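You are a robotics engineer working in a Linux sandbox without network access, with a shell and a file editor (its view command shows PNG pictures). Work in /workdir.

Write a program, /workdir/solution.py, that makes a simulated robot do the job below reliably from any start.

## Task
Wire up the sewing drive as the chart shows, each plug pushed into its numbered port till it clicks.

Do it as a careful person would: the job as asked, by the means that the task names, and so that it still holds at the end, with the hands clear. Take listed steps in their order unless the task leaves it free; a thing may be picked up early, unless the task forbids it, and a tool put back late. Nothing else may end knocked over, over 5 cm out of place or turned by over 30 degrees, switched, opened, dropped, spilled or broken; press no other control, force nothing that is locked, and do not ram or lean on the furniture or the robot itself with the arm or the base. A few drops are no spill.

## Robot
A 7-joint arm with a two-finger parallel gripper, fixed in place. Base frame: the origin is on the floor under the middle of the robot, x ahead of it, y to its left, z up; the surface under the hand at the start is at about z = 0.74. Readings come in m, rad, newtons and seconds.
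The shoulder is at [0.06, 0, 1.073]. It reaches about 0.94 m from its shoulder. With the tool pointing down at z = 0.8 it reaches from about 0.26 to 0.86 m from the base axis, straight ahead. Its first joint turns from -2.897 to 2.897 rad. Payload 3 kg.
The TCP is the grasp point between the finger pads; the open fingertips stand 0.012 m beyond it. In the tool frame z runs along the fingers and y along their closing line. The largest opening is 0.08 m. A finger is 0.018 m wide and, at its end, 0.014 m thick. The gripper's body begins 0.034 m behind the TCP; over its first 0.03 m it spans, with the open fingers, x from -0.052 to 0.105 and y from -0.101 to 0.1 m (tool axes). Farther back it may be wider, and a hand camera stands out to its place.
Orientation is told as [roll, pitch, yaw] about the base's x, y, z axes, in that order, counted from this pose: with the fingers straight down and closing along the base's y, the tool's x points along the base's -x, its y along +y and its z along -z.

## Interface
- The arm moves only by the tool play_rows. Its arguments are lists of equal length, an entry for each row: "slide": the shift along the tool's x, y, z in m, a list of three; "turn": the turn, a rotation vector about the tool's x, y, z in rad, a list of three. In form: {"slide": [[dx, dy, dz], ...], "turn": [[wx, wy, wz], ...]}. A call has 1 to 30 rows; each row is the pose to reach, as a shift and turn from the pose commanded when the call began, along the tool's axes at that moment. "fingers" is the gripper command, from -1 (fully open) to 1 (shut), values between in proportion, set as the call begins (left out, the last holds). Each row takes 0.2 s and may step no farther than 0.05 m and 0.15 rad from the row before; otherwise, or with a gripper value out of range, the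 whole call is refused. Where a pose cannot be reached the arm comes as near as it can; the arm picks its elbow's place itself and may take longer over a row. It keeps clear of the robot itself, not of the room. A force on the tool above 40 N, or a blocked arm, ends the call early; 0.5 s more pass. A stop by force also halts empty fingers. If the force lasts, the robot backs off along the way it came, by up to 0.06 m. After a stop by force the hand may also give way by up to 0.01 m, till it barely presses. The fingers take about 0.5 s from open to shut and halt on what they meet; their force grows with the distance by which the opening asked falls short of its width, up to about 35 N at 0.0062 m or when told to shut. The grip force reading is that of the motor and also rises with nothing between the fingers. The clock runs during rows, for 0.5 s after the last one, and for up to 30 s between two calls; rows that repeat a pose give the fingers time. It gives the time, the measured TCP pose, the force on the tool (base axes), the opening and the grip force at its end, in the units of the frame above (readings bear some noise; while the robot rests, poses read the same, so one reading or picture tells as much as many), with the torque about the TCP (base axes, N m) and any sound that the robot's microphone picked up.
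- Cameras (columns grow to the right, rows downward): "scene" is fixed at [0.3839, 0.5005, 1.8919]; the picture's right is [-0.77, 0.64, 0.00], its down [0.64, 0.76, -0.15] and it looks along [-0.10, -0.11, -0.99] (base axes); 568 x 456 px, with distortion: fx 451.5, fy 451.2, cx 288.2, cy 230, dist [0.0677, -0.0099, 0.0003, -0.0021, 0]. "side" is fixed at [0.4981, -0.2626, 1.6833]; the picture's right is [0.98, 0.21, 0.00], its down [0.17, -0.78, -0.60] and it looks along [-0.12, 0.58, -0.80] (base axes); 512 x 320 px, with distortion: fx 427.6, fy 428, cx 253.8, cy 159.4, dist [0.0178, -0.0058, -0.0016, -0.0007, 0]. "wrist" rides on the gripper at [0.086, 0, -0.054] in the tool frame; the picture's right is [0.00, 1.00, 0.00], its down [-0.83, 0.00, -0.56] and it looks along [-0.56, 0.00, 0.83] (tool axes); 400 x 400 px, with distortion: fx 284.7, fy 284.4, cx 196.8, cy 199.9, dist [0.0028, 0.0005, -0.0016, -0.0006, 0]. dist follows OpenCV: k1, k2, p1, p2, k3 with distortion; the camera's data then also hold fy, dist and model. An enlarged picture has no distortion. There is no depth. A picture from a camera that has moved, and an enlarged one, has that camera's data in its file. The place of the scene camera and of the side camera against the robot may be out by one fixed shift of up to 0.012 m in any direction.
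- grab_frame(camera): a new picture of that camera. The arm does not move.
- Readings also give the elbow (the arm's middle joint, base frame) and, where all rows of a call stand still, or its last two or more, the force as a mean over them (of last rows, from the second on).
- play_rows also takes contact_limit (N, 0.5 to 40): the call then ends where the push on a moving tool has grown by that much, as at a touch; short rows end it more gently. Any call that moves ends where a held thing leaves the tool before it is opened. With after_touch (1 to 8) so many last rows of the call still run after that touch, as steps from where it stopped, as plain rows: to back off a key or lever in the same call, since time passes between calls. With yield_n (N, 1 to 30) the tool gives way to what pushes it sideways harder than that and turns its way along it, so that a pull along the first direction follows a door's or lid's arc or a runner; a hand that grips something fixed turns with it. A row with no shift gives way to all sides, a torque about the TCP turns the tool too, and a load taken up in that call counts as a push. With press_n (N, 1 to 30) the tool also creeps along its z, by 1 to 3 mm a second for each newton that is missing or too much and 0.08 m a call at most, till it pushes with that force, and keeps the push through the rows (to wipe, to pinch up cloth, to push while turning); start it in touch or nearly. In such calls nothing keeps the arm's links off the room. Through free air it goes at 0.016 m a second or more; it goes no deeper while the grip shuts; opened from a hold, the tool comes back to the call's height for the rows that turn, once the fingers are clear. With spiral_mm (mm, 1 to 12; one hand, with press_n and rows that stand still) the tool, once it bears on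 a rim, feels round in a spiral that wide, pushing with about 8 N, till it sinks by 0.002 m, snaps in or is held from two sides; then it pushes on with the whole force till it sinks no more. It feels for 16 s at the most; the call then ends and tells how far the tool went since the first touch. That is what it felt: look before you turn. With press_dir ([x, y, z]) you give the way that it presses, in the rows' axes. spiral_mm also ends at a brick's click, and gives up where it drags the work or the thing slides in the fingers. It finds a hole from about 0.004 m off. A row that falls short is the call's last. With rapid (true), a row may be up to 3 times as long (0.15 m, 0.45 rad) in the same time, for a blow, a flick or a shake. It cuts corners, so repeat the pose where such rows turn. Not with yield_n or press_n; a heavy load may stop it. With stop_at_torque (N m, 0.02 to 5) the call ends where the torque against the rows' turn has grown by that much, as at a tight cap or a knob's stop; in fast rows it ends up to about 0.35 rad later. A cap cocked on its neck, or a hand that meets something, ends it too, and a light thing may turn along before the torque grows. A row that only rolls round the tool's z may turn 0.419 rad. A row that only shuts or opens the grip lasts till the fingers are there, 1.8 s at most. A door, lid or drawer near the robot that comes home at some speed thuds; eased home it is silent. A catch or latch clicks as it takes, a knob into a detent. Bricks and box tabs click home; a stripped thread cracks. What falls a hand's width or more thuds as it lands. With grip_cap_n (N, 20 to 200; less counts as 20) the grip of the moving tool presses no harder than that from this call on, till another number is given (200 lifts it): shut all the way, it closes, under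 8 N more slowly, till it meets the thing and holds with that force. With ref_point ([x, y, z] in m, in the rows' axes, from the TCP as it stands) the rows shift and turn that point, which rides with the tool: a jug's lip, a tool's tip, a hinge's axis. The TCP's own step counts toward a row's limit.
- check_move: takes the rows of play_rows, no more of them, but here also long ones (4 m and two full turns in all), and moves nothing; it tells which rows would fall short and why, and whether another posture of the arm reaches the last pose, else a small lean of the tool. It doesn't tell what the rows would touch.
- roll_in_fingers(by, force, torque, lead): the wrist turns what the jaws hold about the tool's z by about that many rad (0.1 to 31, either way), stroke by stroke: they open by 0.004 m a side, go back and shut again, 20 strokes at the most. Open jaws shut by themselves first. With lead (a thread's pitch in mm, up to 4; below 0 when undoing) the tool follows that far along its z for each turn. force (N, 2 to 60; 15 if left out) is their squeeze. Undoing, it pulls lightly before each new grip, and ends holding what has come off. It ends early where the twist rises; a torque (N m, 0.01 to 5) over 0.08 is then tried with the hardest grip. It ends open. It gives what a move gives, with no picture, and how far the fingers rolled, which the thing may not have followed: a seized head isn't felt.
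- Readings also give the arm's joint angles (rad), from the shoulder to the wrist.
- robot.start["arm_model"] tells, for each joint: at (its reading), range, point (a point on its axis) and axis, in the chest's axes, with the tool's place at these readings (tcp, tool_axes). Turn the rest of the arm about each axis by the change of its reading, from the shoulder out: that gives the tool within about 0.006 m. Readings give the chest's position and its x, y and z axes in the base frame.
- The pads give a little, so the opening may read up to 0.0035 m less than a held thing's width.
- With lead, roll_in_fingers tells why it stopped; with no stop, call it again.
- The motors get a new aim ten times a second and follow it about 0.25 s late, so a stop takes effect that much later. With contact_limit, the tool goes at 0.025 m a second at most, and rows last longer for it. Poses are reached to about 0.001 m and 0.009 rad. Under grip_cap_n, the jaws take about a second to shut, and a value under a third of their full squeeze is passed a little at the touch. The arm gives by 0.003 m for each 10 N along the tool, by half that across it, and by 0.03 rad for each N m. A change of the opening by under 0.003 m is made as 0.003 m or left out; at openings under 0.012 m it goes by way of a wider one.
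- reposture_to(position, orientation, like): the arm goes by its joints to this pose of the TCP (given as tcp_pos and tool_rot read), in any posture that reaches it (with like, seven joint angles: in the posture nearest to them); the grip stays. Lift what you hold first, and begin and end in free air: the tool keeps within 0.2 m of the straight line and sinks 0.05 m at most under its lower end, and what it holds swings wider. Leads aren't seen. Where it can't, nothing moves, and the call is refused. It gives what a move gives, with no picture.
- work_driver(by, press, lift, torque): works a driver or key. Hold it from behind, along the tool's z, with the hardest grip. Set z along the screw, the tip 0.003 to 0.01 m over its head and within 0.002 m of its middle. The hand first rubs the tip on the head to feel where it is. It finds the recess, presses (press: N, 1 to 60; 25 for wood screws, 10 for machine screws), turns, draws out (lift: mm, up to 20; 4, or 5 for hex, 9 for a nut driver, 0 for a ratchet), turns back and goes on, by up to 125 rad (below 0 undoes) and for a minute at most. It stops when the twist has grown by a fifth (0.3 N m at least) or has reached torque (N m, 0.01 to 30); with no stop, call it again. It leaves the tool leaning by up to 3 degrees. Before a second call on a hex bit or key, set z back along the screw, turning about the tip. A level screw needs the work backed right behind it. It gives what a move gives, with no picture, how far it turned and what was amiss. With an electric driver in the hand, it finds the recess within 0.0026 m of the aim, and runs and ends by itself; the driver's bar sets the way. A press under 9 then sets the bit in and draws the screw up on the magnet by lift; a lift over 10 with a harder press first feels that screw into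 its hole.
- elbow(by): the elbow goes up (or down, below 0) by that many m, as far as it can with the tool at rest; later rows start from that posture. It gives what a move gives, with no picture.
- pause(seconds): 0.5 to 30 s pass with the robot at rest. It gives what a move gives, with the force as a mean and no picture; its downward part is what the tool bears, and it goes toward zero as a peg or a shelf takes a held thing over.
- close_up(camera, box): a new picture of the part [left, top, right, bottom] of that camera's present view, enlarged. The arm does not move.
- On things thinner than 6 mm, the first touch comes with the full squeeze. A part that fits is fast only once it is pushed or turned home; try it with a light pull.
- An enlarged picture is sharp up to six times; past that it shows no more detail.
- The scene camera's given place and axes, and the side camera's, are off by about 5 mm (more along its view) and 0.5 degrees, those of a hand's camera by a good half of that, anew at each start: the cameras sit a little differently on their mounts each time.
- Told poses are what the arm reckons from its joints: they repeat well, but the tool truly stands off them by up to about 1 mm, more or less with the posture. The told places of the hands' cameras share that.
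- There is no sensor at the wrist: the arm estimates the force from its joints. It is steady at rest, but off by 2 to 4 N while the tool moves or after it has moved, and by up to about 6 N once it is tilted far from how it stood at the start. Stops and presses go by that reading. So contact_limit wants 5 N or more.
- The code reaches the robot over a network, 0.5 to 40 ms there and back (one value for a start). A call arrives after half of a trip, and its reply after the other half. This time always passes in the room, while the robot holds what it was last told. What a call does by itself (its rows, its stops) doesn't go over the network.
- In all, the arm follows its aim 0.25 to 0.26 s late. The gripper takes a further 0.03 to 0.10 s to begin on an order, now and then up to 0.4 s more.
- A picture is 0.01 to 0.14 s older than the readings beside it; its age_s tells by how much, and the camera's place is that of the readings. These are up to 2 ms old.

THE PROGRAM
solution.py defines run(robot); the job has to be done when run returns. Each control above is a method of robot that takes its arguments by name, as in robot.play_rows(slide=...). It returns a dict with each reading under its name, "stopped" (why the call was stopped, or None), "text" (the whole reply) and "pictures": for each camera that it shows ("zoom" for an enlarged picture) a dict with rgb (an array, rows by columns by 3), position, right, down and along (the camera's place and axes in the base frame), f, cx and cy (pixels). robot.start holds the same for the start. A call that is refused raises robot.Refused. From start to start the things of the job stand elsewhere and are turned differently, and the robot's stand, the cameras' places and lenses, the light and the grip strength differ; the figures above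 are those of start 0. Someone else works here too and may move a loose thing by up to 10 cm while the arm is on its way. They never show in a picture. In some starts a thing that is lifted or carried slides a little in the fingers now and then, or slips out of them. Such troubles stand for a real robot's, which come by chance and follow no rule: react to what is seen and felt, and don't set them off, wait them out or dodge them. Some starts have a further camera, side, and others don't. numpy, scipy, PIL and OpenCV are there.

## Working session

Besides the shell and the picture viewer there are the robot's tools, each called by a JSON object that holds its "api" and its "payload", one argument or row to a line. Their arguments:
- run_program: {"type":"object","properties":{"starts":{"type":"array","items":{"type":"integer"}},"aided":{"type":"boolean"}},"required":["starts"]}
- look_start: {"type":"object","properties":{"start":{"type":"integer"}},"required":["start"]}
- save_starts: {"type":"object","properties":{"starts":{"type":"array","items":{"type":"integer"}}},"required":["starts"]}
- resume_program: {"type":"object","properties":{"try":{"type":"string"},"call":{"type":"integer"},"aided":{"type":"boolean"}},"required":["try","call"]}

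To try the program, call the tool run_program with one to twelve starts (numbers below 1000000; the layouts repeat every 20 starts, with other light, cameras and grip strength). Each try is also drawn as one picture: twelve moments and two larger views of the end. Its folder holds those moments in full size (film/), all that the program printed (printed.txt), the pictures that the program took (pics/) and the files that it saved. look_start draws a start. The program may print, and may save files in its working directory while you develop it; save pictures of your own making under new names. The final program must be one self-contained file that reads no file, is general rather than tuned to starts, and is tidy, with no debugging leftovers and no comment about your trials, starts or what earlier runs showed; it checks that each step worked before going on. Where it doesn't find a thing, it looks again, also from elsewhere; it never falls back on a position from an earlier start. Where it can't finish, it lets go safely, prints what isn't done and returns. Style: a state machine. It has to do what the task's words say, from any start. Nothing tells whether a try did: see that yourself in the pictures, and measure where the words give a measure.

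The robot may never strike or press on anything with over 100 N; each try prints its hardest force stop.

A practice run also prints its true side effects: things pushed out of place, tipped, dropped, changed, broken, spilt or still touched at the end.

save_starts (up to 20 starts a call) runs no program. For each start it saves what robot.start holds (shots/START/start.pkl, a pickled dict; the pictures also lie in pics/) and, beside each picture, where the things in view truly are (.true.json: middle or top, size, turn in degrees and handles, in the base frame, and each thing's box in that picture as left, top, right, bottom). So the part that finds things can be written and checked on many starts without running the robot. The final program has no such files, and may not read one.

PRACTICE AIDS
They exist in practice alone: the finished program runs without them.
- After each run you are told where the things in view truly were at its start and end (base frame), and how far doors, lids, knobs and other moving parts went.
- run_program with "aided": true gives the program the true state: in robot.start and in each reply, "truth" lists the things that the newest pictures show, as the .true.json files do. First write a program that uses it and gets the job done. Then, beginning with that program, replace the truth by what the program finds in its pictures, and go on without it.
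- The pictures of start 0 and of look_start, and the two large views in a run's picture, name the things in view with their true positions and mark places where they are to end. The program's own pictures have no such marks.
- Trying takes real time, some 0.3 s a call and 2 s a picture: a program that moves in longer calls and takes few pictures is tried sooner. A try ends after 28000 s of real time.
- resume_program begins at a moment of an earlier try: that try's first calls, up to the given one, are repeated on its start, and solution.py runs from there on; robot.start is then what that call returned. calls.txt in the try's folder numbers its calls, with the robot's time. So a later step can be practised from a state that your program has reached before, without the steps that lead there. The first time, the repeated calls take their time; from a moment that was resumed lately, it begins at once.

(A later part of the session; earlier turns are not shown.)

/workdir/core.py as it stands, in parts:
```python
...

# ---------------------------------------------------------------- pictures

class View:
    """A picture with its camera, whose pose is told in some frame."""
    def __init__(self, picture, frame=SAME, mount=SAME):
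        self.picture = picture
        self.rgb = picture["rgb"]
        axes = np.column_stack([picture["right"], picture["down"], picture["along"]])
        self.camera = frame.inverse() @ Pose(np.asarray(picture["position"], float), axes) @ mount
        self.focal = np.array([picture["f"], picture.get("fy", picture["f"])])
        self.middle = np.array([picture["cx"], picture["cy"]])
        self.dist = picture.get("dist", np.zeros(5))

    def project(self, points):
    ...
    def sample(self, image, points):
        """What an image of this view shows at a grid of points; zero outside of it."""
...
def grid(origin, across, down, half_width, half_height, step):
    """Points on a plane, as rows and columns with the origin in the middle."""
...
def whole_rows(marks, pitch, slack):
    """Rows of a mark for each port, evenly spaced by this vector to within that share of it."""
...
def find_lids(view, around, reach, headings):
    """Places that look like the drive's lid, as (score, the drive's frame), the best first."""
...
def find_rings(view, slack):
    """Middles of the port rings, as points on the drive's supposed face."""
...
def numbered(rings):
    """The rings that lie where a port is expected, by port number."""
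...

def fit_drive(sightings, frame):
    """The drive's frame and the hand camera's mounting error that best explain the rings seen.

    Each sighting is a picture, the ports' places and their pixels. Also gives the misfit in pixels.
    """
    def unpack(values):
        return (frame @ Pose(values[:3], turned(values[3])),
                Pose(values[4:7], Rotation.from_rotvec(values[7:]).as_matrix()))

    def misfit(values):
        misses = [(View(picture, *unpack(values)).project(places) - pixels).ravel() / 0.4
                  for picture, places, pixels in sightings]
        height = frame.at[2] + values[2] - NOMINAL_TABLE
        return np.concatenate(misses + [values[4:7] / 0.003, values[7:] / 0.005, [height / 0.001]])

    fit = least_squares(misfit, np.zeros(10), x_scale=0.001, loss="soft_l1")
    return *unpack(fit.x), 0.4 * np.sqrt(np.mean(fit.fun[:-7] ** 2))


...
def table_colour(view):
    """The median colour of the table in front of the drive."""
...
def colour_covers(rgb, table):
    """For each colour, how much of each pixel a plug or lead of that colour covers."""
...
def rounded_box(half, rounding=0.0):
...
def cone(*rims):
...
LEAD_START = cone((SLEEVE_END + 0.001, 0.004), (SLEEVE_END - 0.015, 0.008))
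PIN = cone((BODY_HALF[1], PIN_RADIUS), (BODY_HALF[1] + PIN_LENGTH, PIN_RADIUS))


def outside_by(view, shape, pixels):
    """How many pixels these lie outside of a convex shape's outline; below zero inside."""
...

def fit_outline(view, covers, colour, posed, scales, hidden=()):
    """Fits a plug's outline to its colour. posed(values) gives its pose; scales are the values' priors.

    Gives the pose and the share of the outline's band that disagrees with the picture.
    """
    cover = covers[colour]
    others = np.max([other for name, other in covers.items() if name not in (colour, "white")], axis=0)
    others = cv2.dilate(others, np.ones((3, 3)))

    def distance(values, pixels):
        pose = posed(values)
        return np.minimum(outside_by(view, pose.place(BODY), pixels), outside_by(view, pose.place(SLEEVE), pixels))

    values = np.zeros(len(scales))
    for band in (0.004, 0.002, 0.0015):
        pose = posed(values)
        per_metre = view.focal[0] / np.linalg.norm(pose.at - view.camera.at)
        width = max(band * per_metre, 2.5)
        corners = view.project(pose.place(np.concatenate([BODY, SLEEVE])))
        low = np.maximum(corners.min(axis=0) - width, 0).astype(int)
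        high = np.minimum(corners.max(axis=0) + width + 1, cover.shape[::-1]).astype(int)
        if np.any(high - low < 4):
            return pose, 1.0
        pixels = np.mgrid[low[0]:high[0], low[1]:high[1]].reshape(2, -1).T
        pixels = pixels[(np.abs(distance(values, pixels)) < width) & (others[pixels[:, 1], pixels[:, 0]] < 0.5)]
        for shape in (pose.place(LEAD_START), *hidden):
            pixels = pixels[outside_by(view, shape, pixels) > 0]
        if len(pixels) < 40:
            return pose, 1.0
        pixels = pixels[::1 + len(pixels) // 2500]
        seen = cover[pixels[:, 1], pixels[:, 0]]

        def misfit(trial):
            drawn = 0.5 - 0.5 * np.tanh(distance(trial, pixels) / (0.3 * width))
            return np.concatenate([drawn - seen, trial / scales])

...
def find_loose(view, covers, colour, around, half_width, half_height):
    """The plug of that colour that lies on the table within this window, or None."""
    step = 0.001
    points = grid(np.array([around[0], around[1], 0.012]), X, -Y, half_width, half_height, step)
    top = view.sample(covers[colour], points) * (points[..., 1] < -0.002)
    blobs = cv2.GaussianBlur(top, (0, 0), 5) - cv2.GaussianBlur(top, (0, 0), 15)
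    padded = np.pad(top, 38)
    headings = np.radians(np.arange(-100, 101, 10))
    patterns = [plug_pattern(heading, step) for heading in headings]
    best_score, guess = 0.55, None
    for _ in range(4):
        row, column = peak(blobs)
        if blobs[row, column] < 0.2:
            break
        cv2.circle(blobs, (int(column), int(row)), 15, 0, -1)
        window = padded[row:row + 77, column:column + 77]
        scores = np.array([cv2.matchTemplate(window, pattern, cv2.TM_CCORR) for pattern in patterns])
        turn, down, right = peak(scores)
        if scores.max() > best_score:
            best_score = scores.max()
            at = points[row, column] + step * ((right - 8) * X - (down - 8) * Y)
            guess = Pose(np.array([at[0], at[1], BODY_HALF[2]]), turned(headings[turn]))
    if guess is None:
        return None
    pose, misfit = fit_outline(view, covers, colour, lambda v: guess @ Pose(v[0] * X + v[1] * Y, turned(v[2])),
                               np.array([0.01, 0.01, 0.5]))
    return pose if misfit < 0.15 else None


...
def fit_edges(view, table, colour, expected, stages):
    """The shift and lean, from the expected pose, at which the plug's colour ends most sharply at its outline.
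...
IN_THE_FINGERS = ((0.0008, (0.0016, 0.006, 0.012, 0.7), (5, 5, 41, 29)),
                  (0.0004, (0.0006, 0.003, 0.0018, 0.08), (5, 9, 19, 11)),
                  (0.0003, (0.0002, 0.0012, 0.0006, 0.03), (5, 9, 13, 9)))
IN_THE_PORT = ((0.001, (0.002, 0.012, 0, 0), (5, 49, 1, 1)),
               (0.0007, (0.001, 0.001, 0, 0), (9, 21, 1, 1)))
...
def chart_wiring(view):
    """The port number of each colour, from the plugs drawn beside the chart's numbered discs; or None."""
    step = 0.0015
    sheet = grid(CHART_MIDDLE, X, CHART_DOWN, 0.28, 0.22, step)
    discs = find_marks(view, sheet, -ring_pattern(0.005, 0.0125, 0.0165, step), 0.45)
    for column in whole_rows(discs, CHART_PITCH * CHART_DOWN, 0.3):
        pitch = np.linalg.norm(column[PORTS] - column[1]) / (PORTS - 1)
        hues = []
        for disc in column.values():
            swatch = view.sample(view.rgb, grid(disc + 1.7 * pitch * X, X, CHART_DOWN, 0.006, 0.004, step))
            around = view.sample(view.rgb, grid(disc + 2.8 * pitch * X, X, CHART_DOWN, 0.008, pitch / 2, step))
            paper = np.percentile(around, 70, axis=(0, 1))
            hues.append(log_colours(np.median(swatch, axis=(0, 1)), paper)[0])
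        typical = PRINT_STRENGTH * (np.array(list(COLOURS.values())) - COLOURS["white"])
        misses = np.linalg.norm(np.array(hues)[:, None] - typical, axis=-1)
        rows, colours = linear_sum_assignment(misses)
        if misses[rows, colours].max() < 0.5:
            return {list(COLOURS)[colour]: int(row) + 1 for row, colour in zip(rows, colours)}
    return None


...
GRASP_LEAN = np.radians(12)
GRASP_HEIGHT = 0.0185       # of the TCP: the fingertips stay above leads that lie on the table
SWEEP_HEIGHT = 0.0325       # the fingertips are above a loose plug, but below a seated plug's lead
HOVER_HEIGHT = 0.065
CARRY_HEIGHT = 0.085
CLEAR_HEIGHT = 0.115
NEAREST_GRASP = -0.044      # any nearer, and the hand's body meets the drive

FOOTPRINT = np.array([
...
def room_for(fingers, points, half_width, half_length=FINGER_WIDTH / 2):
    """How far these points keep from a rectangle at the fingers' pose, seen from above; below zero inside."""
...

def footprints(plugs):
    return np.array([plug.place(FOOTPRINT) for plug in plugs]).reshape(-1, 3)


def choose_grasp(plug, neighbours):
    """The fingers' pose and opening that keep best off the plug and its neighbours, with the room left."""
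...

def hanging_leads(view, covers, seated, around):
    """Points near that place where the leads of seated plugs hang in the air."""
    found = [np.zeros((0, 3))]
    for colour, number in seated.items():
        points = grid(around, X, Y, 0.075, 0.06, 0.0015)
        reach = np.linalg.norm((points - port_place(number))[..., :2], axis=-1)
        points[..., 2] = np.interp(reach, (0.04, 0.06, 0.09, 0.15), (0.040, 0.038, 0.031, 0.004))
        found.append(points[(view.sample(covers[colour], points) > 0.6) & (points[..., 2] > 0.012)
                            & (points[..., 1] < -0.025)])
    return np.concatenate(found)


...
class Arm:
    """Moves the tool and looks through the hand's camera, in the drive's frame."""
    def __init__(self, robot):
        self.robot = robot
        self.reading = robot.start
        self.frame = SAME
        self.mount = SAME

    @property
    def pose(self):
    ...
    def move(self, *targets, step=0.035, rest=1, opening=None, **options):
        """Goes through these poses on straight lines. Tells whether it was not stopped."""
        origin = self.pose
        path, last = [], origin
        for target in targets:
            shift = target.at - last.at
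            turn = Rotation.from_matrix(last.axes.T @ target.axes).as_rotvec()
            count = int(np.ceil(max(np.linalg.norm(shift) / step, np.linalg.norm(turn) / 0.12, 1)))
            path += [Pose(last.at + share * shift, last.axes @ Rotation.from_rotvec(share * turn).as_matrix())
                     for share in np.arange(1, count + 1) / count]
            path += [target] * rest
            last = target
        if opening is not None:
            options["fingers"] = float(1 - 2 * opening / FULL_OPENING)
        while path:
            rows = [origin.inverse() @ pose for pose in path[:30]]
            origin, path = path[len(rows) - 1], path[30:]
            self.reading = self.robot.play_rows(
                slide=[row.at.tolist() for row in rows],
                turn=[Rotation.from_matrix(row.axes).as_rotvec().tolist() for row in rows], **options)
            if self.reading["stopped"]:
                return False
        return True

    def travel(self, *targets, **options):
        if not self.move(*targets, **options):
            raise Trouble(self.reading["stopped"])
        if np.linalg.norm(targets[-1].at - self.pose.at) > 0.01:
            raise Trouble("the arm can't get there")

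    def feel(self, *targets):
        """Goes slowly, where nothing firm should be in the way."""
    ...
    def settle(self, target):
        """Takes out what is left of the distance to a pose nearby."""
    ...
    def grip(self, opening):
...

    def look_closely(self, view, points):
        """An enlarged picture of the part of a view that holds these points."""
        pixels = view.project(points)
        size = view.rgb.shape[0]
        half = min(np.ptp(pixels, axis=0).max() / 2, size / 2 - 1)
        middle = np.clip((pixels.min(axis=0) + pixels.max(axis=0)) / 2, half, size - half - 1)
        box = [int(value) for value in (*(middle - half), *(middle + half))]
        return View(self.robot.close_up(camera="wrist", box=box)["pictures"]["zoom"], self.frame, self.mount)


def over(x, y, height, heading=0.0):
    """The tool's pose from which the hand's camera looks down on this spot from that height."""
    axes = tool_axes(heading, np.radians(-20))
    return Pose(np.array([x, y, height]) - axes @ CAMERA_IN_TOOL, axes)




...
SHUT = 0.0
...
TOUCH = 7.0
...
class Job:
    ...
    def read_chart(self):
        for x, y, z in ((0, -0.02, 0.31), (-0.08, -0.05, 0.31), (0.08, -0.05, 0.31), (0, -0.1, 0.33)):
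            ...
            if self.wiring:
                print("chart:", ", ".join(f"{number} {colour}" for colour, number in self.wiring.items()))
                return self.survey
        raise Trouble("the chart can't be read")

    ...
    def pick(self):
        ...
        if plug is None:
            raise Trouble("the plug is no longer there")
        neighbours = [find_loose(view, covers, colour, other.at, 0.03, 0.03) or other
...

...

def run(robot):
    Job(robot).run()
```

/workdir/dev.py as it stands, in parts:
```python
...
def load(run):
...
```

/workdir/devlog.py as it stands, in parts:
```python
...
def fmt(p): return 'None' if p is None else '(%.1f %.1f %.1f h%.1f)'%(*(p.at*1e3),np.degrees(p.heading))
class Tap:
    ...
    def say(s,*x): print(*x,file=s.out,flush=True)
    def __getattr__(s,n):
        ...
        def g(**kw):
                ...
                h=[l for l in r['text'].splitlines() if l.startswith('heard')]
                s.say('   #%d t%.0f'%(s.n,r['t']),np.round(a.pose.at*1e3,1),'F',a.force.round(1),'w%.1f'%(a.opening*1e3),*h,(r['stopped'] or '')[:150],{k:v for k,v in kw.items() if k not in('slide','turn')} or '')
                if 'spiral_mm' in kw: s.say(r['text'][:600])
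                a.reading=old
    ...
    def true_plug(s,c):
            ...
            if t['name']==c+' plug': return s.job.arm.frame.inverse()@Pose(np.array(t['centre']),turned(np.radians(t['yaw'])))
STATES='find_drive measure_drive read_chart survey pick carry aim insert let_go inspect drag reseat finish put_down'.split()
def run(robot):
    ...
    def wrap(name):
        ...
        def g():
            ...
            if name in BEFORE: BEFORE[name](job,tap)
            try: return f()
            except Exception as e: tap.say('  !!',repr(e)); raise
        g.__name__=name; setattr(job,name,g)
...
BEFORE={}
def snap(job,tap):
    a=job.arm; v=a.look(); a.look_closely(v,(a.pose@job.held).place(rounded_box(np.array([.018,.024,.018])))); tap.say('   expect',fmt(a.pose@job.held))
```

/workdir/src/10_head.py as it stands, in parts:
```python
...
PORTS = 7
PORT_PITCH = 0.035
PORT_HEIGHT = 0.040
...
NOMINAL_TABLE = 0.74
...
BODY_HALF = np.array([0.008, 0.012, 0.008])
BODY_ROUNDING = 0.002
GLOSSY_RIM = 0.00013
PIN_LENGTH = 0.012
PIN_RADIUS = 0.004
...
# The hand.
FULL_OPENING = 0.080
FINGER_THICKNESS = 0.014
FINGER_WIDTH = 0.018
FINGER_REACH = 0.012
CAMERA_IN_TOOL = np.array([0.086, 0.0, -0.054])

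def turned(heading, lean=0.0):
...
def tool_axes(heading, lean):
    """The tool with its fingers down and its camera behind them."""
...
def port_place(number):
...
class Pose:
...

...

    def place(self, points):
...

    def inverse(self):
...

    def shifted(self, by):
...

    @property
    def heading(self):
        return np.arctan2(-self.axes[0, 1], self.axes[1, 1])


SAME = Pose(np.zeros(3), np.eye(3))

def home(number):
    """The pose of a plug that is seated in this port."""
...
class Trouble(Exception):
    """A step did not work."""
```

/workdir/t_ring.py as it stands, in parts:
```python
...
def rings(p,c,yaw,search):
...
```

```bash
cd /workdir && sed -i 's/^BODY_ROUNDING = 0.002/BODY_ROUNDING = 0.0018/; s/^GLOSSY_RIM = 0.00013/GLOSSY_RIM = 0.00015/' src/10_head.py && python3 - <<'E'
s=open('src/40_plug.py').read()
s=s.replace("return pose if misfit < 0.15 else None","return pose if misfit < 0.15 and pose.at[1] < -0.018 else None")
s=s.replace("def fit_outline(view, covers, colour, posed, scales, hidden=()):\n    \"\"\"Fits a plug's outline to its colour. posed(values) gives its pose; scales are the values' priors.\n\n    Gives the pose and the share of the outline's band that disagrees with the picture.\n    \"\"\"\n",
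"def fit_outline(view, covers, colour, guess):\n    \"\"\"The pose on the table that best fits a plug's outline to its colour, and the share that disagrees.\"\"\"\n")
s=s.replace('''    def distance(values, pixels):
        pose = posed(values)''','''    scales = np.array([0.01, 0.01, 0.5])

    def posed(values):
        return guess @ Pose(values[0] * X + values[1] * Y, turned(values[2]))

    def distance(values, pixels):
        pose = posed(values)''').replace("np.ones((3, 3)))\n\n    scales","np.ones((3, 3)))\n    scales")
s=s.replace('''        for shape in (pose.place(LEAD_START), *hidden):
            pixels = pixels[outside_by(view, shape, pixels) > 0]
''','''        pixels = pixels[outside_by(view, pose.place(LEAD_START), pixels) > 0]
''')
s=s.replace('''fit_outline(view, covers, colour, lambda v: guess @ Pose(v[0] * X + v[1] * Y, turned(v[2])),
                               np.array([0.01, 0.01, 0.5]))''','fit_outline(view, covers, colour, guess)')
s=s.replace("PIN = cone((BODY_HALF[1], PIN_RADIUS), (BODY_HALF[1] + PIN_LENGTH, PIN_RADIUS))\n","")
s=s.rstrip()+'''


def in_port(view, covers, colour, number):
    """Whether that colour shows where the back of a plug in this port would be."""
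    back = grid(home(number).place((0.0, -0.013, 0.005)), X, Y, 0.002, 0.005, 0.001)
    return view.sample(covers[colour], back).mean() > 0.4


'''
open('src/40_plug.py','w').write(s)

s=open('src/60_plan.py').read()
s=s.replace("NEAREST_GRASP = -0.044      # any nearer, and the hand's body meets the drive\n",'''
# What of the hand stands out ahead of the fingers, lower than the drive's lid.
HAND_FRONT = np.array([(-0.1, 0.02, 0.0), (-0.013, 0.042, 0.0), (0.013, 0.042, 0.0), (0.1, 0.02, 0.0)])
''')
s=s.replace('''def footprints(''','''def clears_drive(fingers, margin=0.002):
    return fingers.place(HAND_FRONT)[:, 1].max() < -margin


def footprints(''')
a=s.index('def hanging_leads')
s=s[:a]+'''def raised_leads(view, covers, seated, colour, plug):
    """Points near this plug where other leads hang from their ports, or lie across it."""
    found = [np.zeros((0, 3))]
    for other in covers.keys() - {colour}:
        points = grid(plug.at + 0.01 * Z, X, Y, 0.075, 0.06, 0.0015)
        shown = points[view.sample(covers[other], points) > 0.6]
        if room_for(plug, shown, 0.003, BODY_HALF[1]) < 0:
            found.append(shown[np.linalg.norm(shown - plug.at, axis=1) < 0.04])
        if other in seated:
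            reach = np.linalg.norm((points - port_place(seated[other]))[..., :2], axis=-1)
            points[..., 2] = np.interp(reach, (0.04, 0.06, 0.09, 0.15), (0.040, 0.038, 0.031, 0.004))
            found.append(points[(view.sample(covers[other], points) > 0.6) & (points[..., 2] > 0.012)])
    found = np.concatenate(found)
    return found[found[:, 1] < -0.025]


def way_in(fingers, leads):
    """Where the shut fingers can come down between raised leads, so as to slide over the plug from there."""
    def merit(entry):
        return min(room_for(entry, leads, FINGER_THICKNESS), 0.005) - 0.1 * np.linalg.norm(entry.at - fingers.at)

    offsets = grid(np.zeros(3), X, Y, 0.044, 0.024, 0.002).reshape(-1, 3)
    entries = [fingers @ Pose(offset, np.eye(3)) for offset in offsets]
    return max([fingers, *filter(clears_drive, entries)], key=merit)


def choose_drag(plug, neighbours, leads):
    """The fingers' poses before and after dragging a plug by its back to where it is easier to take."""
    others = footprints(neighbours)
    axes = turned(np.clip(plug.heading, -0.1, 0.1))
    presses = [Pose(plug.at - 0.001 * Y + side * X, axes) for side in (0.0, -0.009, 0.009)]
    press = max(presses, key=lambda fingers: min(room_for(fingers, others, FINGER_THICKNESS), 0.002))
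    obstacles = np.concatenate([others, leads])

    def merit(place):
        return min(room_for(place, obstacles, 0.03, 0.026), 0.0) - 0.1 * np.linalg.norm(place.at - plug.at)

    axes = turned(plug.heading - np.clip(plug.heading, -0.5, 0.5))
    places = [Pose(at, axes) for at in grid(plug.at, X, Y, 0.04, 0.06, 0.005).reshape(-1, 3)
              if np.linalg.norm(at - plug.at) > 0.015 and at[1] < -0.06]
    return press, max(places, key=merit) @ plug.inverse() @ press


def tool_at(fingers, height):
    return Pose(np.array([*fingers.at[:2], height]), tool_axes(fingers.heading, GRASP_LEAN))


'''
open('src/60_plan.py','w').write(s)

s=open('src/10_head.py').read()
s=s.replace('''    @property
    def heading''','''    def raised_to(self, height):
        return self.shifted((height - self.at[2]) * Z)

    @property
    def heading''').replace("FULL_OPENING = 0.080\n","FULL_OPENING = 0.080\nSHUT = 0.0\nTOUCH = 7.0\n").replace("FINGER_REACH = 0.012\n","")
open('src/10_head.py','w').write(s)

s=open('src/70_arm.py').read()
s=s.replace("        self.mount = SAME\n","        self.mount = SAME\n        self.asked_opening = FULL_OPENING\n")
s=s.replace('''    @property
    def clicked''','''    @property
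    def holding(self):
        return self.asked_opening == SHUT and self.opening > 0.002

    @property
    def clicked''')
s=s.replace('''            options["fingers"] =''','''            self.asked_opening = opening
            options["fingers"] =''')
s=s.replace('''    def travel(self, *targets, **options):
''','''    def travel(self, *targets, **options):
        """A move that has to arrive."""
''')
open('src/70_arm.py','w').write(s)
E
cat > src/80_job.py <<'E'


# ---------------------------------------------------------------- the job

# Where the tool stands to look: x, y, z, and its heading and lean in degrees.
PORT_LOOKS = ((0.04, -0.06, 0.16, 40, 0), (-0.04, -0.06, 0.16, -40, 0), (0.0, -0.07, 0.12, 0, 25))
CHART_LOOKS = ((0.0, -0.02, 0.31, 0, 30), (-0.08, -0.05, 0.31, 0, 30), (0.08, -0.05, 0.31, 0, 30),
               (0.0, -0.1, 0.33, 0, 30))
# Where the camera stands to look down: x, y, z.
SURVEYS = ((0.0, -0.12, 0.36), (-0.13, -0.09, 0.26), (0.13, -0.09, 0.26), (0.0, -0.16, 0.26))

GRIPPED = (0.0135, 0.0170)  # the openings read with a plug's body between the pads
STANDOFF = 0.018            # before its seat, where a plug is aimed
PUSH = 30.0
MOST_PICKS = 10
MOST_RESEATS = 3
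MOST_TROUBLES = 40


class Job:
    """A state machine: each state is a method that returns the next one, or raises Trouble.

    find_drive > measure_drive > read_chart > survey > study > grasp > carry > aim > insert > let_go > survey
    > ... > inspect > finish. By the way: drag (a plug that can't be taken where it lies), put_down (one that
    has slid in the fingers), reseat (one that is in its port but not home) and recover (after any trouble).
    """

    def __init__(self, robot):
        self.robot = robot
        self.arm = Arm(robot)
        self.outlooks = [name for name in ("scene", "side") if name in robot.start["pictures"]] + [0, 45, 0, -45]
        self.table = None           # its colour
        self.wiring = {}            # port numbers by colour
        self.loose = {}             # poses on the table by colour
        self.seated = {}            # port numbers of the plugs that are in their ports
        self.latched = set()        # colours whose click was heard
        self.picks, self.fumbles, self.reseats = Counter(), Counter(), Counter()
        self.troubles = 0
        self.colour = None          # of the plug being worked on
        self.plug = None            # its pose when last seen
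        self.neighbours = []        # the poses of the loose plugs near it
        self.leads = None           # points on the raised leads near it
        self.held = None            # its pose in the tool's frame, while it is carried
        self.taken_at = None        # the tool's pose from which it was lifted

    def run(self):
        state = self.find_drive
        while state:
            try:
                state = state()
            except (Trouble, self.robot.Refused) as trouble:
                print(f"{state.__name__} {self.colour or ''}: {str(trouble).split(';')[0]}")
                self.troubles += 1
                state = self.recover if self.troubles <= MOST_TROUBLES + 1 else self.report

    # -- finding out

    def find_drive(self):
        outlook = self.outlooks.pop(0)
        if isinstance(outlook, str):
            picture = self.robot.start["pictures"][outlook]
        else:
            x, y, _ = self.robot.start["tcp_pos"]
            self.arm.frame = Pose(NOMINAL_TABLE * Z, turned(np.arctan2(-x, y) + np.radians(outlook)))
            picture = self.look_from(0.0, 0.45, 0.38, 0, 0).picture
        score, frame = find_lids(View(picture), (0.0, 0.0), 1.0, np.radians(np.arange(0, 360, 5)))[0]
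        if score < 0.52:
            raise Trouble("the drive is not in view")
        self.arm.frame = frame
        return self.measure_drive

    def measure_drive(self):
        arm = self.arm
        arm.travel(Pose(np.array([0.0, -0.09, arm.pose.at[2]]), tool_axes(0.0, 0.0)))
        picture = self.look_from(0.0, -0.09, 0.23, 0, 0).picture
        headings = arm.frame.heading + np.radians(np.arange(-9, 10, 1.5))
        view = View(picture, find_lids(View(picture), arm.frame.at, 0.25, headings)[0][1])
        sightings = [sighting(view, next(whole_rows(find_rings(view, 0.025), PORT_PITCH * X, 0.15), {}))]
        arm.frame, arm.mount, misfit = fit_drive(sightings, view.frame)
        for look in PORT_LOOKS:
            view = self.look_from(*look)
            sightings.append(sighting(view, numbered(find_rings(view, 0.01))))
            arm.frame, arm.mount, misfit = fit_drive(sightings, arm.frame)
        if misfit > 0.6:
            raise Trouble("the pictures of the ports disagree")
        return self.read_chart

    def read_chart(self):
        for look in CHART_LOOKS:
            self.wiring = chart_wiring(self.look_from(*look))
            if self.wiring:
                print("chart:", ", ".join(f"{number} {colour}" for colour, number in self.wiring.items()))
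                return self.survey
        raise Trouble("the chart can't be read")

    def survey(self):
        """Finds every plug, in its port or on the table, and chooses the next."""
        self.loose, self.seated = {}, {}
        missing = dict(self.wiring)
        for x, y, height in SURVEYS:
            view, covers = self.look_down(x, y, height)
            for colour, number in missing.items():
                shows_in_port = in_port(view, covers, colour, number)
                if not (shows_in_port and colour in self.latched) and (
                        plug := find_loose(view, covers, colour, (x, y), 0.25, 0.14)):
                    self.loose[colour] = plug
                    self.latched.discard(colour)
                elif shows_in_port:
                    self.seated[colour] = number
            missing = {colour: number for colour, number in missing.items() if colour not in self.loose | self.seated}
            if not missing:
                break
        order = [colour for colour in best_order(self.loose, self.wiring) if self.picks[colour] < MOST_PICKS]
        if not order or any(self.reseats[colour] < MOST_RESEATS for colour in self.seated.keys() - self.latched):
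            return self.inspect
        self.colour = order[0]
        self.picks[self.colour] += 1
        return self.study

    def study(self):
        """Looks closely at the chosen plug and at what is near it."""
        last_seen = self.loose.pop(self.colour).at
        view, covers = self.look_down(*last_seen[:2], 0.22 + 0.01 * (self.picks[self.colour] - 1))
        self.plug = find_loose(view, covers, self.colour, last_seen, 0.045, 0.045)
        if self.plug is None:
            raise Trouble("the plug is no longer there")
        self.neighbours = [find_loose(view, covers, colour, other.at, 0.035, 0.035) or other
                           for colour, other in self.loose.items() if np.linalg.norm(other.at - last_seen) < 0.09]
        self.leads = raised_leads(view, covers, self.seated, self.colour, self.plug)
        room, fingers, _ = choose_grasp(self.plug, self.neighbours)
        if room < 0 or not clears_drive(fingers) or abs(fingers.heading) > 0.8 or self.fumbles[self.colour] > 1:
            return self.drag
        return self.grasp

    # -- plugging in

    def drag(self):
        arm = self.arm
        self.fumbles[self.colour] = 0
        press, goal = choose_drag(self.plug, self.neighbours, self.leads)
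        self.slide_over(press)
        if arm.move(tool_at(press, GRASP_HEIGHT + 0.004), step=0.002, rest=0, contact_limit=TOUCH):
            raise Trouble("the fingertips did not find the plug")
        arm.move(tool_at(goal, arm.pose.at[2]), step=0.004, press_n=6.0, press_dir=(arm.pose.axes.T @ -Z).tolist())
        return self.let_go

    def grasp(self):
        arm = self.arm
        self.fumbles[self.colour] += 1
        _, fingers, opening = choose_grasp(self.plug, self.neighbours)
        self.slide_over(fingers)
        arm.grip(opening)
        arm.settle(tool_at(fingers, SWEEP_HEIGHT))
        arm.move(tool_at(fingers, GRASP_HEIGHT), step=0.005, rest=0, contact_limit=TOUCH)
        if arm.pose.at[2] > GRASP_HEIGHT + 0.003:
            raise Trouble("a finger came down on something")
        self.close_on(Pose(fingers.at + fingers.axes[:, 1] * fingers.inverse().place(self.plug.at)[1], fingers.axes),
                      tool_at(fingers, arm.pose.at[2]))
        self.fumbles[self.colour] = 0
        self.taken_at = tool_at(fingers, GRASP_HEIGHT)
        if room_for(self.plug @ Pose(0.006 * Y, np.eye(3)), self.leads, BODY_HALF[0], 0.02) < 0:
            self.taken_at = self.taken_at.shifted(-0.026 * fingers.axes[:, 1])
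            arm.travel(self.taken_at.shifted(0.002 * Z), step=0.008)
        return self.carry

    def carry(self):
        ready = self.tool_before_seat(STANDOFF + 0.003)
        self.arm.travel(self.taken_at.raised_to(CARRY_HEIGHT), ready.shifted(-0.006 * Y).raised_to(CARRY_HEIGHT),
                        step=0.025)
        self.arm.travel(ready, step=0.01)
        return self.aim

    def aim(self):
        """Sees how the plug sits in the fingers by now, and lines it up with its port."""
        arm = self.arm
        expected = arm.pose @ self.held
        view = arm.look_closely(expected.place(rounded_box(np.array([0.018, 0.024, 0.018]))))
        shift, lean, plainness = fit_edges(view, self.table, self.colour, expected, IN_THE_FINGERS)
        if plainness > 0.5 and abs(lean) < 0.17 and abs(shift[2]) < 0.005 and -0.003 < shift[1] < 0.006:
            self.held = self.held @ Pose(shift, turned(0.0, lean))
        elif plainness > 0.5 or self.picks[self.colour] < 3:
            raise Trouble("the plug has slid in the fingers")
        ready = self.tool_before_seat(STANDOFF)
        arm.travel(ready, step=0.005)
        arm.settle(ready)
        return self.insert

    def insert(self):
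        arm = self.arm
        arm.move(self.tool_before_seat(-0.004), step=0.001, rest=2, contact_limit=22.0)
        if not arm.clicked and arm.holding:
            arm.move(arm.pose, rest=5, press_n=PUSH, spiral_mm=4.0, press_dir=(arm.pose.axes.T @ Y).tolist())
        if arm.clicked:
            self.latched.add(self.colour)
            print(f"the {self.colour} plug clicked into port {self.wiring[self.colour]}")
        elif (self.tool_before_seat(0.0).at - arm.pose.at)[1] > PIN_LENGTH / 2:
            raise Trouble("the pin did not go in")
        return self.let_go

    def let_go(self):
        arm = self.arm
        self.held = None
        if arm.holding:
            arm.move(arm.pose.shifted(0.0002 * arm.force))
            arm.grip(arm.opening + 0.006)
        arm.move(arm.pose.raised_to(max(arm.pose.at[2], CLEAR_HEIGHT)), step=0.015)
        return self.survey if self.troubles <= MOST_TROUBLES else self.finish

    # -- checking and putting right

    def inspect(self):
        """Measures how far each plug stands out of its port."""
        gaps = {}
        for side in (-1, 1):
            view, _ = self.look_down(0.05 * side, -0.06, 0.22)
            for colour, number in self.seated.items():
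                if colour not in gaps and side * port_place(number)[0] >= 0:
                    gaps[colour] = -fit_edges(view, self.table, colour, home(number), IN_THE_PORT)[0][1]
        usual = min(np.median([*gaps.values(), 0.001]), 0.002)
        for colour, gap in gaps.items():
            if gap > usual + 0.0017 or colour not in self.latched:
                if self.reseats[colour] < MOST_RESEATS:
                    self.reseats[colour] += 1
                    self.colour, self.plug = colour, home(self.seated[colour]).shifted((usual - gap) * Y)
                    return self.reseat
                self.latched.discard(colour)
        return self.finish

    def reseat(self):
        arm = self.arm
        tool = tool_at(self.plug.shifted(-0.004 * Y), PORT_HEIGHT - BODY_HALF[2] + GRASP_HEIGHT)
        arm.travel(tool.raised_to(CLEAR_HEIGHT), tool.raised_to(CARRY_HEIGHT), opening=0.0215)
        arm.settle(tool.raised_to(CARRY_HEIGHT))
        arm.feel(tool)
        self.taken_at = tool_at(self.plug.shifted(-0.05 * Y), GRASP_HEIGHT)
        self.close_on(self.plug, arm.pose)
        return self.insert

    def put_down(self):
        arm = self.arm
        back = arm.pose.shifted(min(-0.04 - arm.pose.at[1], 0.0) * Y)
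        arm.move(back, step=0.005)
        arm.move(back.raised_to(CARRY_HEIGHT), self.taken_at.raised_to(CARRY_HEIGHT), step=0.025)
        arm.move(self.taken_at, step=0.005, rest=0, contact_limit=TOUCH)
        return self.let_go

    def recover(self):
        if not self.wiring:
            return self.find_drive if self.outlooks else self.report
        return self.put_down if self.held and self.arm.holding else self.let_go

    def finish(self):
        self.arm.move(over(*SURVEYS[0]), opening=FULL_OPENING)
        return self.report

    def report(self):
        done = self.latched & self.seated.keys()
        if not self.wiring:
            print("not done: nothing is plugged in, as the drive or its chart could not be made out")
        for colour in self.wiring.keys() - done:
            print(f"not done: the {colour} plug is not home in port {self.wiring[colour]}")
        if len(done) == PORTS:
            print("done: all plugs are home in their ports")

    # -- what the states share

    def look_from(self, x, y, z, heading, lean):
        self.arm.travel(Pose(np.array([x, y, z]), tool_axes(np.radians(heading), np.radians(lean))))
        return self.arm.look()

    def look_down(self, x, y, height):
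        self.arm.travel(over(x, y, height), opening=FULL_OPENING)
        view = self.arm.look()
        if self.table is None:
            self.table = table_colour(view)
        return view, colour_covers(view.rgb, self.table)

    def slide_over(self, fingers):
        """Brings the shut fingers just over the plug from the side, so that no lead gets between them."""
        entry = way_in(fingers, self.leads)
        self.arm.travel(tool_at(entry, CLEAR_HEIGHT), tool_at(entry, HOVER_HEIGHT), opening=SHUT)
        self.arm.feel(tool_at(entry, SWEEP_HEIGHT), tool_at(fingers, SWEEP_HEIGHT))

    def close_on(self, plug, tool):
        self.arm.grip(SHUT)
        if not GRIPPED[0] < self.arm.opening < GRIPPED[1]:
            raise Trouble("the fingers did not close on the plug alone")
        self.held = tool.inverse() @ plug

    def tool_before_seat(self, distance):
        return (home(self.wiring[self.colour]) @ self.held.inverse()).shifted(-distance * Y)


def run(robot):
    Job(robot).run()
E
python3 - <<'E'
s=open('/workdir/src/70_arm.py').read()
s=s.replace('''    def look_closely(self, view, points):
        """An enlarged picture of the part of a view that holds these points."""
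''','''    def look_closely(self, points):
        """An enlarged picture of the part of the present view that holds these points."""
        view = self.look()
''').replace("def over(x, y, height, heading=0.0):","def over(x, y, height):").replace("tool_axes(heading, np.radians(-20))","tool_axes(0.0, np.radians(-20))")
open('/workdir/src/70_arm.py','w').write(s)
s=open('/workdir/src/20_view.py').read()
s=s.replace("        self.picture = picture\n","        self.picture = picture\n        self.frame = frame\n")
open('/workdir/src/20_view.py','w').write(s)
s=open('/workdir/src/30_drive.py').read()
s=s.replace('''def fit_drive(''','''def sighting(view, rings):
    """A picture with the places of the ports found in it, and their pixels."""
    if len(rings) < 3:
        raise Trouble("the ports are not in view")
    return view.picture, np.array([port_place(number) for number in rings]), view.project(list(rings.values()))


def fit_drive(''').replace('''explain the rings seen.

    Each sighting is a picture, the ports' places and their pixels. Also gives the misfit in pixels.
    """''','''explain the sightings.

    Also gives the misfit in pixels.
    """''')
open('/workdir/src/30_drive.py','w').write(s)
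s=open('/workdir/src/50_chart.py').read()
s=s.replace("    return None\n","    return {}\n").replace("numbered discs; or None.","numbered discs.")
open('/workdir/src/50_chart.py','w').write(s)
s=open('/workdir/devlog.py').read()
s=s.replace("STATES='find_drive measure_drive read_chart survey pick carry aim insert let_go inspect drag reseat finish put_down'","STATES='find_drive measure_drive read_chart survey study grasp carry aim insert let_go inspect drag reseat finish put_down recover'")
s=s[:s.index('def snap')]
s=s.replace("if 'spiral_mm' in kw: s.say(r['text'][:600])","pass")
s=s.replace("(r['stopped'] or '')[:150],{k:v for k,v in kw.items() if k not in('slide','turn')} or '')","(r['stopped'] or '').split(';')[0][15:70],*[k for k in kw if k not in('slide','turn','press_dir')])")
s=s.replace("tap.say('  !!',repr(e))","tap.say('  !!',repr(e)[:90])")
s=s.replace("def run(robot):\n    tap=Tap(robot); job=Job(tap); tap.job=job\n","def run(robot):\n    tap=Tap(robot); job=Job(tap); tap.job=job; go(tap,job)\ndef go(tap,job):\n")
s=s.replace("            try: return f()\n","            try:\n                r=f()\n                if name in('study','aim'): tap.say('   plug',fmt(job.plug if name=='study' else job.arm.pose@job.held),'' if name=='study' else 'tool lean %.1f'%np.degrees(np.arcsin(job.arm.pose.axes[1,2])))\n                return r\n")
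s+='''
import builtins
def print(*a):
    if 'clicked into' not in a[0] and a[0]!='chart:': builtins.print(*a)
'''
open('/workdir/devlog.py','w').write(s)
E
cat > h_order.py <<'E'
def best_order(loose,wiring): return sorted(loose,key=wiring.get)
E
./build.sh; cat core.py devlog.py h_order.py > solution.py; python3 -c "import solution"; python3 - <<'E'
from dev import *
W=dict(red=1,green=2,purple=3,yellow=4,white=5,orange=6,blue=7)
lo={c:[] for c in W}; hi={c:[] for c in W}; miss=0
for d in sorted(glob.glob('runs/00[89]*')):
    V=[v for v in load(d) if v.tag.startswith('survey')]; table=table_colour(V[0])
    for v in V:
        cv=colour_covers(v.rgb,table)
        for c,n in W.items():
            t=true_plug(v,c); back = grid(home(n).place((0.0, -0.013, 0.005)), X, Y, 0.002, 0.005, 0.001)
            if t: (hi if t.at[2]>.03 else lo)[c].append(v.sample(cv[c],back).mean())
for c in W: print(c,'empty max %.2f seated min %.2f'%(max(lo[c]),min(hi[c])))
E
```

```text
red empty max 0.00 seated min 0.98
green empty max 0.00 seated min 0.99
purple empty max 0.00 seated min 1.00
yellow empty max 0.00 seated min 0.93
white empty max 0.00 seated min 0.95
orange empty max 0.00 seated min 0.87
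blue empty max 0.00 seated min 1.00
```

{"api": "run_program", "payload": {
  "starts": [10,11,16,19],
  "aided": true
}}

```text
start 10: the program crashed; ended at 0 s after 0 calls; force stops 0; side effects: none; picture: runs/012_start10/film.png
truly, at the start (base frame, m): red lead middle [0.58, 0.245, 0.744]; red plug middle [0.635, 0.201, 0.748], turned -83.0 degrees; yellow lead middle [0.554, 0.243, 0.744]; yellow plug middle [0.633, 0.128, 0.748], turned -88.0 degrees; green lead middle [0.499, 0.28, 0.743]; green plug middle [0.559, 0.109, 0.748], turned -96.0 degrees; white lead middle [0.49, 0.294, 0.743]; white plug middle [0.623, 0.077, 0.748], turned -92.0 degrees; blue lead middle [0.554, -0.16, 0.744]; blue plug middle [0.559, -0.111, 0.748], turned -97.0 degrees; orange lead middle [0.519, -0.185, 0.743]; orange plug middle [0.571, -0.057, 0.748], turned -96.0 degrees; purple lead middle [0.506, -0.209, 0.743]; purple plug middle [0.616, -0.018, 0.748], turned -91.0 degrees
truly, at the end (base frame, m): red lead middle [0.58, 0.245, 0.744]; red plug middle [0.635, 0.201, 0.748], turned -83.0 degrees; yellow lead middle [0.554, 0.243, 0.744]; yellow plug middle [0.633, 0.128, 0.748], turned -88.0 degrees; green lead middle [0.499, 0.28, 0.743]; green plug middle [0.559, 0.109, 0.748], turned -96.0 degrees; white lead middle [0.49, 0.294, 0.743]; white plug middle [0.623, 0.077, 0.748], turned -92.0 degrees; blue lead middle [0.554, -0.16, 0.744]; blue plug middle [0.559, -0.111, 0.748], turned -97.0 degrees; orange lead middle [0.519, -0.185, 0.743]; orange plug middle [0.571, -0.057, 0.748], turned -96.0 degrees; purple lead middle [0.506, -0.209, 0.743]; purple plug middle [0.616, -0.018, 0.748], turned -91.0 degrees
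Traceback (most recent call last):
  File "solution.py", line 1035, in run
    tap=Tap(robot); job=Job(tap); tap.job=job; go(tap,job)
                                               ~~^^^^^^^^^
  File "solution.py", line 1050, in go
    try: job.run()
         ~~~~~~~^^
  File "solution.py", line 758, in run
    state = state()
  File "solution.py", line 1040, in g
    tap.state=name; tap.say(name,job.colour)
                    ~~~~~~~^^^^^^^^^^^^^^^^^
  File "solution.py", line 1012, in say
    def say(s,*x): print(*x,file=s.out,flush=True)
                   ~~~~~^^^^^^^^^^^^^^^^^^^^^^^^^^
TypeError: print() got an unexpected keyword argument 'file'

start 11: the program crashed; ended at 0 s after 0 calls; force stops 0; side effects: none; picture: runs/012_start11/film.png
truly, at the start (base frame, m): red lead middle [0.216, 0.501, 0.744]; red plug middle [0.266, 0.466, 0.748], turned -44.0 degrees; yellow lead middle [0.19, 0.484, 0.744]; yellow plug middle [0.299, 0.432, 0.748], turned -47.0 degrees; green lead middle [0.16, 0.483, 0.743]; green plug middle [0.336, 0.414, 0.748], turned -50.0 degrees; white lead middle [0.136, 0.478, 0.743]; white plug middle [0.379, 0.375, 0.748], turned -50.0 degrees; blue lead middle [0.498, 0.231, 0.744]; blue plug middle [0.47, 0.297, 0.748], turned -44.0 degrees; orange lead middle [0.502, 0.175, 0.743]; orange plug middle [0.444, 0.323, 0.748], turned -39.0 degrees; purple lead middle [0.499, 0.138, 0.743]; purple plug middle [0.409, 0.356, 0.748], turned -48.0 degrees; wiring chart middle [0.585, 0.611, 0.873], turned -45.0 degrees
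truly, at the end (base frame, m): red lead middle [0.216, 0.501, 0.744]; red plug middle [0.266, 0.466, 0.748], turned -44.0 degrees; yellow lead middle [0.19, 0.484, 0.744]; yellow plug middle [0.299, 0.432, 0.748], turned -47.0 degrees; green lead middle [0.16, 0.483, 0.743]; green plug middle [0.336, 0.414, 0.748], turned -50.0 degrees; white lead middle [0.136, 0.478, 0.743]; white plug middle [0.379, 0.375, 0.748], turned -50.0 degrees; blue lead middle [0.498, 0.231, 0.744]; blue plug middle [0.47, 0.297, 0.748], turned -44.0 degrees; orange lead middle [0.502, 0.175, 0.743]; orange plug middle [0.444, 0.323, 0.748], turned -39.0 degrees; purple lead middle [0.499, 0.138, 0.743]; purple plug middle [0.409, 0.356, 0.748], turned -48.0 degrees; wiring chart middle [0.585, 0.611, 0.873], turned -45.0 degrees
Traceback (most recent call last):
  File "solution.py", line 1035, in run
    tap=Tap(robot); job=Job(tap); tap.job=job; go(tap,job)
                                               ~~^^^^^^^^^
  File "solution.py", line 1050, in go
    try: job.run()
         ~~~~~~~^^
  File "solution.py", line 758, in run
    state = state()
  File "solution.py", line 1040, in g
    tap.state=name; tap.say(name,job.colour)
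                    ~~~~~~~^^^^^^^^^^^^^^^^^
  File "solution.py", line 1012, in say
    def say(s,*x): print(*x,file=s.out,flush=True)
                   ~~~~~^^^^^^^^^^^^^^^^^^^^^^^^^^
TypeError: print() got an unexpected keyword argument 'file'

start 16: the program crashed; ended at 0 s after 0 calls; force stops 0; side effects: none; picture: runs/012_start16/film.png
truly, at the start (base frame, m): red lead middle [0.331, 0.548, 0.744]; red plug middle [0.402, 0.534, 0.748], turned -52.0 degrees; yellow lead middle [0.315, 0.536, 0.744]; yellow plug middle [0.45, 0.521, 0.748], turned -52.0 degrees; green lead middle [0.267, 0.512, 0.743]; green plug middle [0.437, 0.423, 0.748], turned -37.0 degrees; white lead middle [0.243, 0.513, 0.743]; white plug middle [0.484, 0.41, 0.748], turned -41.0 degrees; blue lead middle [0.614, 0.249, 0.744]; blue plug middle [0.586, 0.304, 0.748], turned -41.0 degrees; orange lead middle [0.608, 0.213, 0.743]; orange plug middle [0.546, 0.365, 0.748], turned -42.0 degrees; purple lead middle [0.607, 0.174, 0.743]; purple plug middle [0.52, 0.394, 0.748], turned -42.0 degrees
truly, at the end (base frame, m): red lead middle [0.331, 0.548, 0.744]; red plug middle [0.402, 0.534, 0.748], turned -52.0 degrees; yellow lead middle [0.315, 0.536, 0.744]; yellow plug middle [0.45, 0.521, 0.748], turned -52.0 degrees; green lead middle [0.267, 0.512, 0.743]; green plug middle [0.437, 0.423, 0.748], turned -37.0 degrees; white lead middle [0.243, 0.513, 0.743]; white plug middle [0.484, 0.41, 0.748], turned -41.0 degrees; blue lead middle [0.614, 0.249, 0.744]; blue plug middle [0.586, 0.304, 0.748], turned -41.0 degrees; orange lead middle [0.608, 0.213, 0.743]; orange plug middle [0.546, 0.365, 0.748], turned -42.0 degrees; purple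 lead middle [0.607, 0.174, 0.743]; purple plug middle [0.52, 0.394, 0.748], turned -42.0 degrees
Traceback (most recent call last):
  File "solution.py", line 1035, in run
    tap=Tap(robot); job=Job(tap); tap.job=job; go(tap,job)
                                               ~~^^^^^^^^^
  File "solution.py", line 1050, in go
    try: job.run()
         ~~~~~~~^^
  File "solution.py", line 758, in run
    state = state()
  File "solution.py", line 1040, in g
    tap.state=name; tap.say(name,job.colour)
                    ~~~~~~~^^^^^^^^^^^^^^^^^
  File "solution.py", line 1012, in say
    def say(s,*x): print(*x,file=s.out,flush=True)
                   ~~~~~^^^^^^^^^^^^^^^^^^^^^^^^^^
TypeError: print() got an unexpected keyword argument 'file'

start 19: the program crashed; ended at 0 s after 0 calls; force stops 0; side effects: none; picture: runs/012_start19/film.png
truly, at the start (base frame, m): red lead middle [0.219, 0.497, 0.744]; red plug middle [0.268, 0.458, 0.748], turned -43.0 degrees; yellow lead middle [0.212, 0.492, 0.744]; yellow plug middle [0.342, 0.481, 0.748], turned -50.0 degrees; green lead middle [0.163, 0.484, 0.743]; green plug middle [0.346, 0.412, 0.748], turned -52.0 degrees; white lead middle [0.143, 0.486, 0.743]; white plug middle [0.407, 0.403, 0.748], turned -43.0 degrees; blue lead middle [0.508, 0.242, 0.744]; blue plug middle [0.508, 0.319, 0.748], turned -46.0 degrees; orange lead middle [0.513, 0.186, 0.743]; orange plug middle [0.478, 0.347, 0.748], turned -39.0 degrees; purple lead middle [0.506, 0.143, 0.743]; purple plug middle [0.432, 0.373, 0.748], turned -42.0 degrees; wiring chart middle [0.581, 0.607, 0.873], turned -47.0 degrees
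truly, at the end (base frame, m): red lead middle [0.219, 0.497, 0.744]; red plug middle [0.268, 0.458, 0.748], turned -43.0 degrees; yellow lead middle [0.212, 0.492, 0.744]; yellow plug middle [0.342, 0.481, 0.748], turned -50.0 degrees; green lead middle [0.163, 0.484, 0.743]; green plug middle [0.346, 0.412, 0.748], turned -52.0 degrees; white lead middle [0.143, 0.486, 0.743]; white plug middle [0.407, 0.403, 0.748], turned -43.0 degrees; blue lead middle [0.508, 0.242, 0.744]; blue plug middle [0.508, 0.319, 0.748], turned -46.0 degrees; orange lead middle [0.513, 0.186, 0.743]; orange plug middle [0.478, 0.347, 0.748], turned -39.0 degrees; purple lead middle [0.506, 0.143, 0.743]; purple plug middle [0.432, 0.373, 0.748], turned -42.0 degrees; wiring chart middle [0.581, 0.607, 0.873], turned -47.0 degrees
Traceback (most recent call last):
  File "solution.py", line 1035, in run
    tap=Tap(robot); job=Job(tap); tap.job=job; go(tap,job)
                                               ~~^^^^^^^^^
  File "solution.py", line 1050, in go
    try: job.run()
         ~~~~~~~^^
  File "solution.py", line 758, in run
    state = state()
  File "solution.py", line 1040, in g
    tap.state=name; tap.say(name,job.colour)
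                    ~~~~~~~^^^^^^^^^^^^^^^^^
  File "solution.py", line 1012, in say
    def say(s,*x): print(*x,file=s.out,flush=True)
                   ~~~~~^^^^^^^^^^^^^^^^^^^^^^^^^^
TypeError: print() got an unexpected keyword argument 'file'
```

```bash
cd /workdir && sed -i 's/def say(s,\*x): print(/def say(s,*x): builtins.print(/' devlog.py && cat core.py devlog.py h_order.py > solution.py; wc -l src/*.py core.py | tail -11; python3 -m pyflakes core.py 2>&1 | head
```

```text
  103 src/10_head.py
   84 src/20_view.py
   86 src/30_drive.py
  146 src/40_plug.py
   47 src/45_held.py
   29 src/50_chart.py
  114 src/60_plan.py
   99 src/70_arm.py
  295 src/80_job.py
 1003 core.py
 2006 total
python3.13: No module named pyflakes
```

{"api": "run_program", "payload": {
  "starts": [10],
  "aided": true
}}

```text
start 10: the program ran to its end; ended at 287 s after 192 calls; force stops 0; side effects: none; picture: runs/013_start10/film.png
truly, at the start (base frame, m): red lead middle [0.58, 0.245, 0.744]; red plug middle [0.635, 0.201, 0.748], turned -83.0 degrees; yellow lead middle [0.554, 0.243, 0.744]; yellow plug middle [0.633, 0.128, 0.748], turned -88.0 degrees; green lead middle [0.499, 0.28, 0.743]; green plug middle [0.559, 0.109, 0.748], turned -96.0 degrees; white lead middle [0.49, 0.294, 0.743]; white plug middle [0.623, 0.077, 0.748], turned -92.0 degrees; blue lead middle [0.554, -0.16, 0.744]; blue plug middle [0.559, -0.111, 0.748], turned -97.0 degrees; orange lead middle [0.519, -0.185, 0.743]; orange plug middle [0.571, -0.057, 0.748], turned -96.0 degrees; purple lead middle [0.506, -0.209, 0.743]; purple plug middle [0.616, -0.018, 0.748], turned -91.0 degrees
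truly, at the end (base frame, m): red lead middle [0.597, 0.214, 0.76]; red plug middle [0.669, 0.155, 0.78], turned -90.0 degrees; yellow lead middle [0.595, 0.166, 0.757]; yellow plug middle [0.669, 0.05, 0.78], turned -89.0 degrees; green lead middle [0.563, 0.289, 0.748]; green plug middle [0.668, 0.12, 0.779], turned -92.0 degrees; white lead middle [0.52, 0.275, 0.747]; white plug middle [0.669, 0.015, 0.78], turned -90.0 degrees; blue lead middle [0.597, -0.116, 0.757]; blue plug middle [0.669, -0.055, 0.78], turned -90.0 degrees; orange lead middle [0.565, -0.152, 0.751]; orange plug middle [0.669, -0.02, 0.78], turned -90.0 degrees; purple lead middle [0.547, -0.162, 0.747]; purple plug middle [0.669, 0.084, 0.78], turned -88.0 degrees; wiring chart middle [0.889, 0.046, 0.873], turned -90.0 degrees
grasp yellow: a finger came down on something
done: all plugs are home in their ports
```

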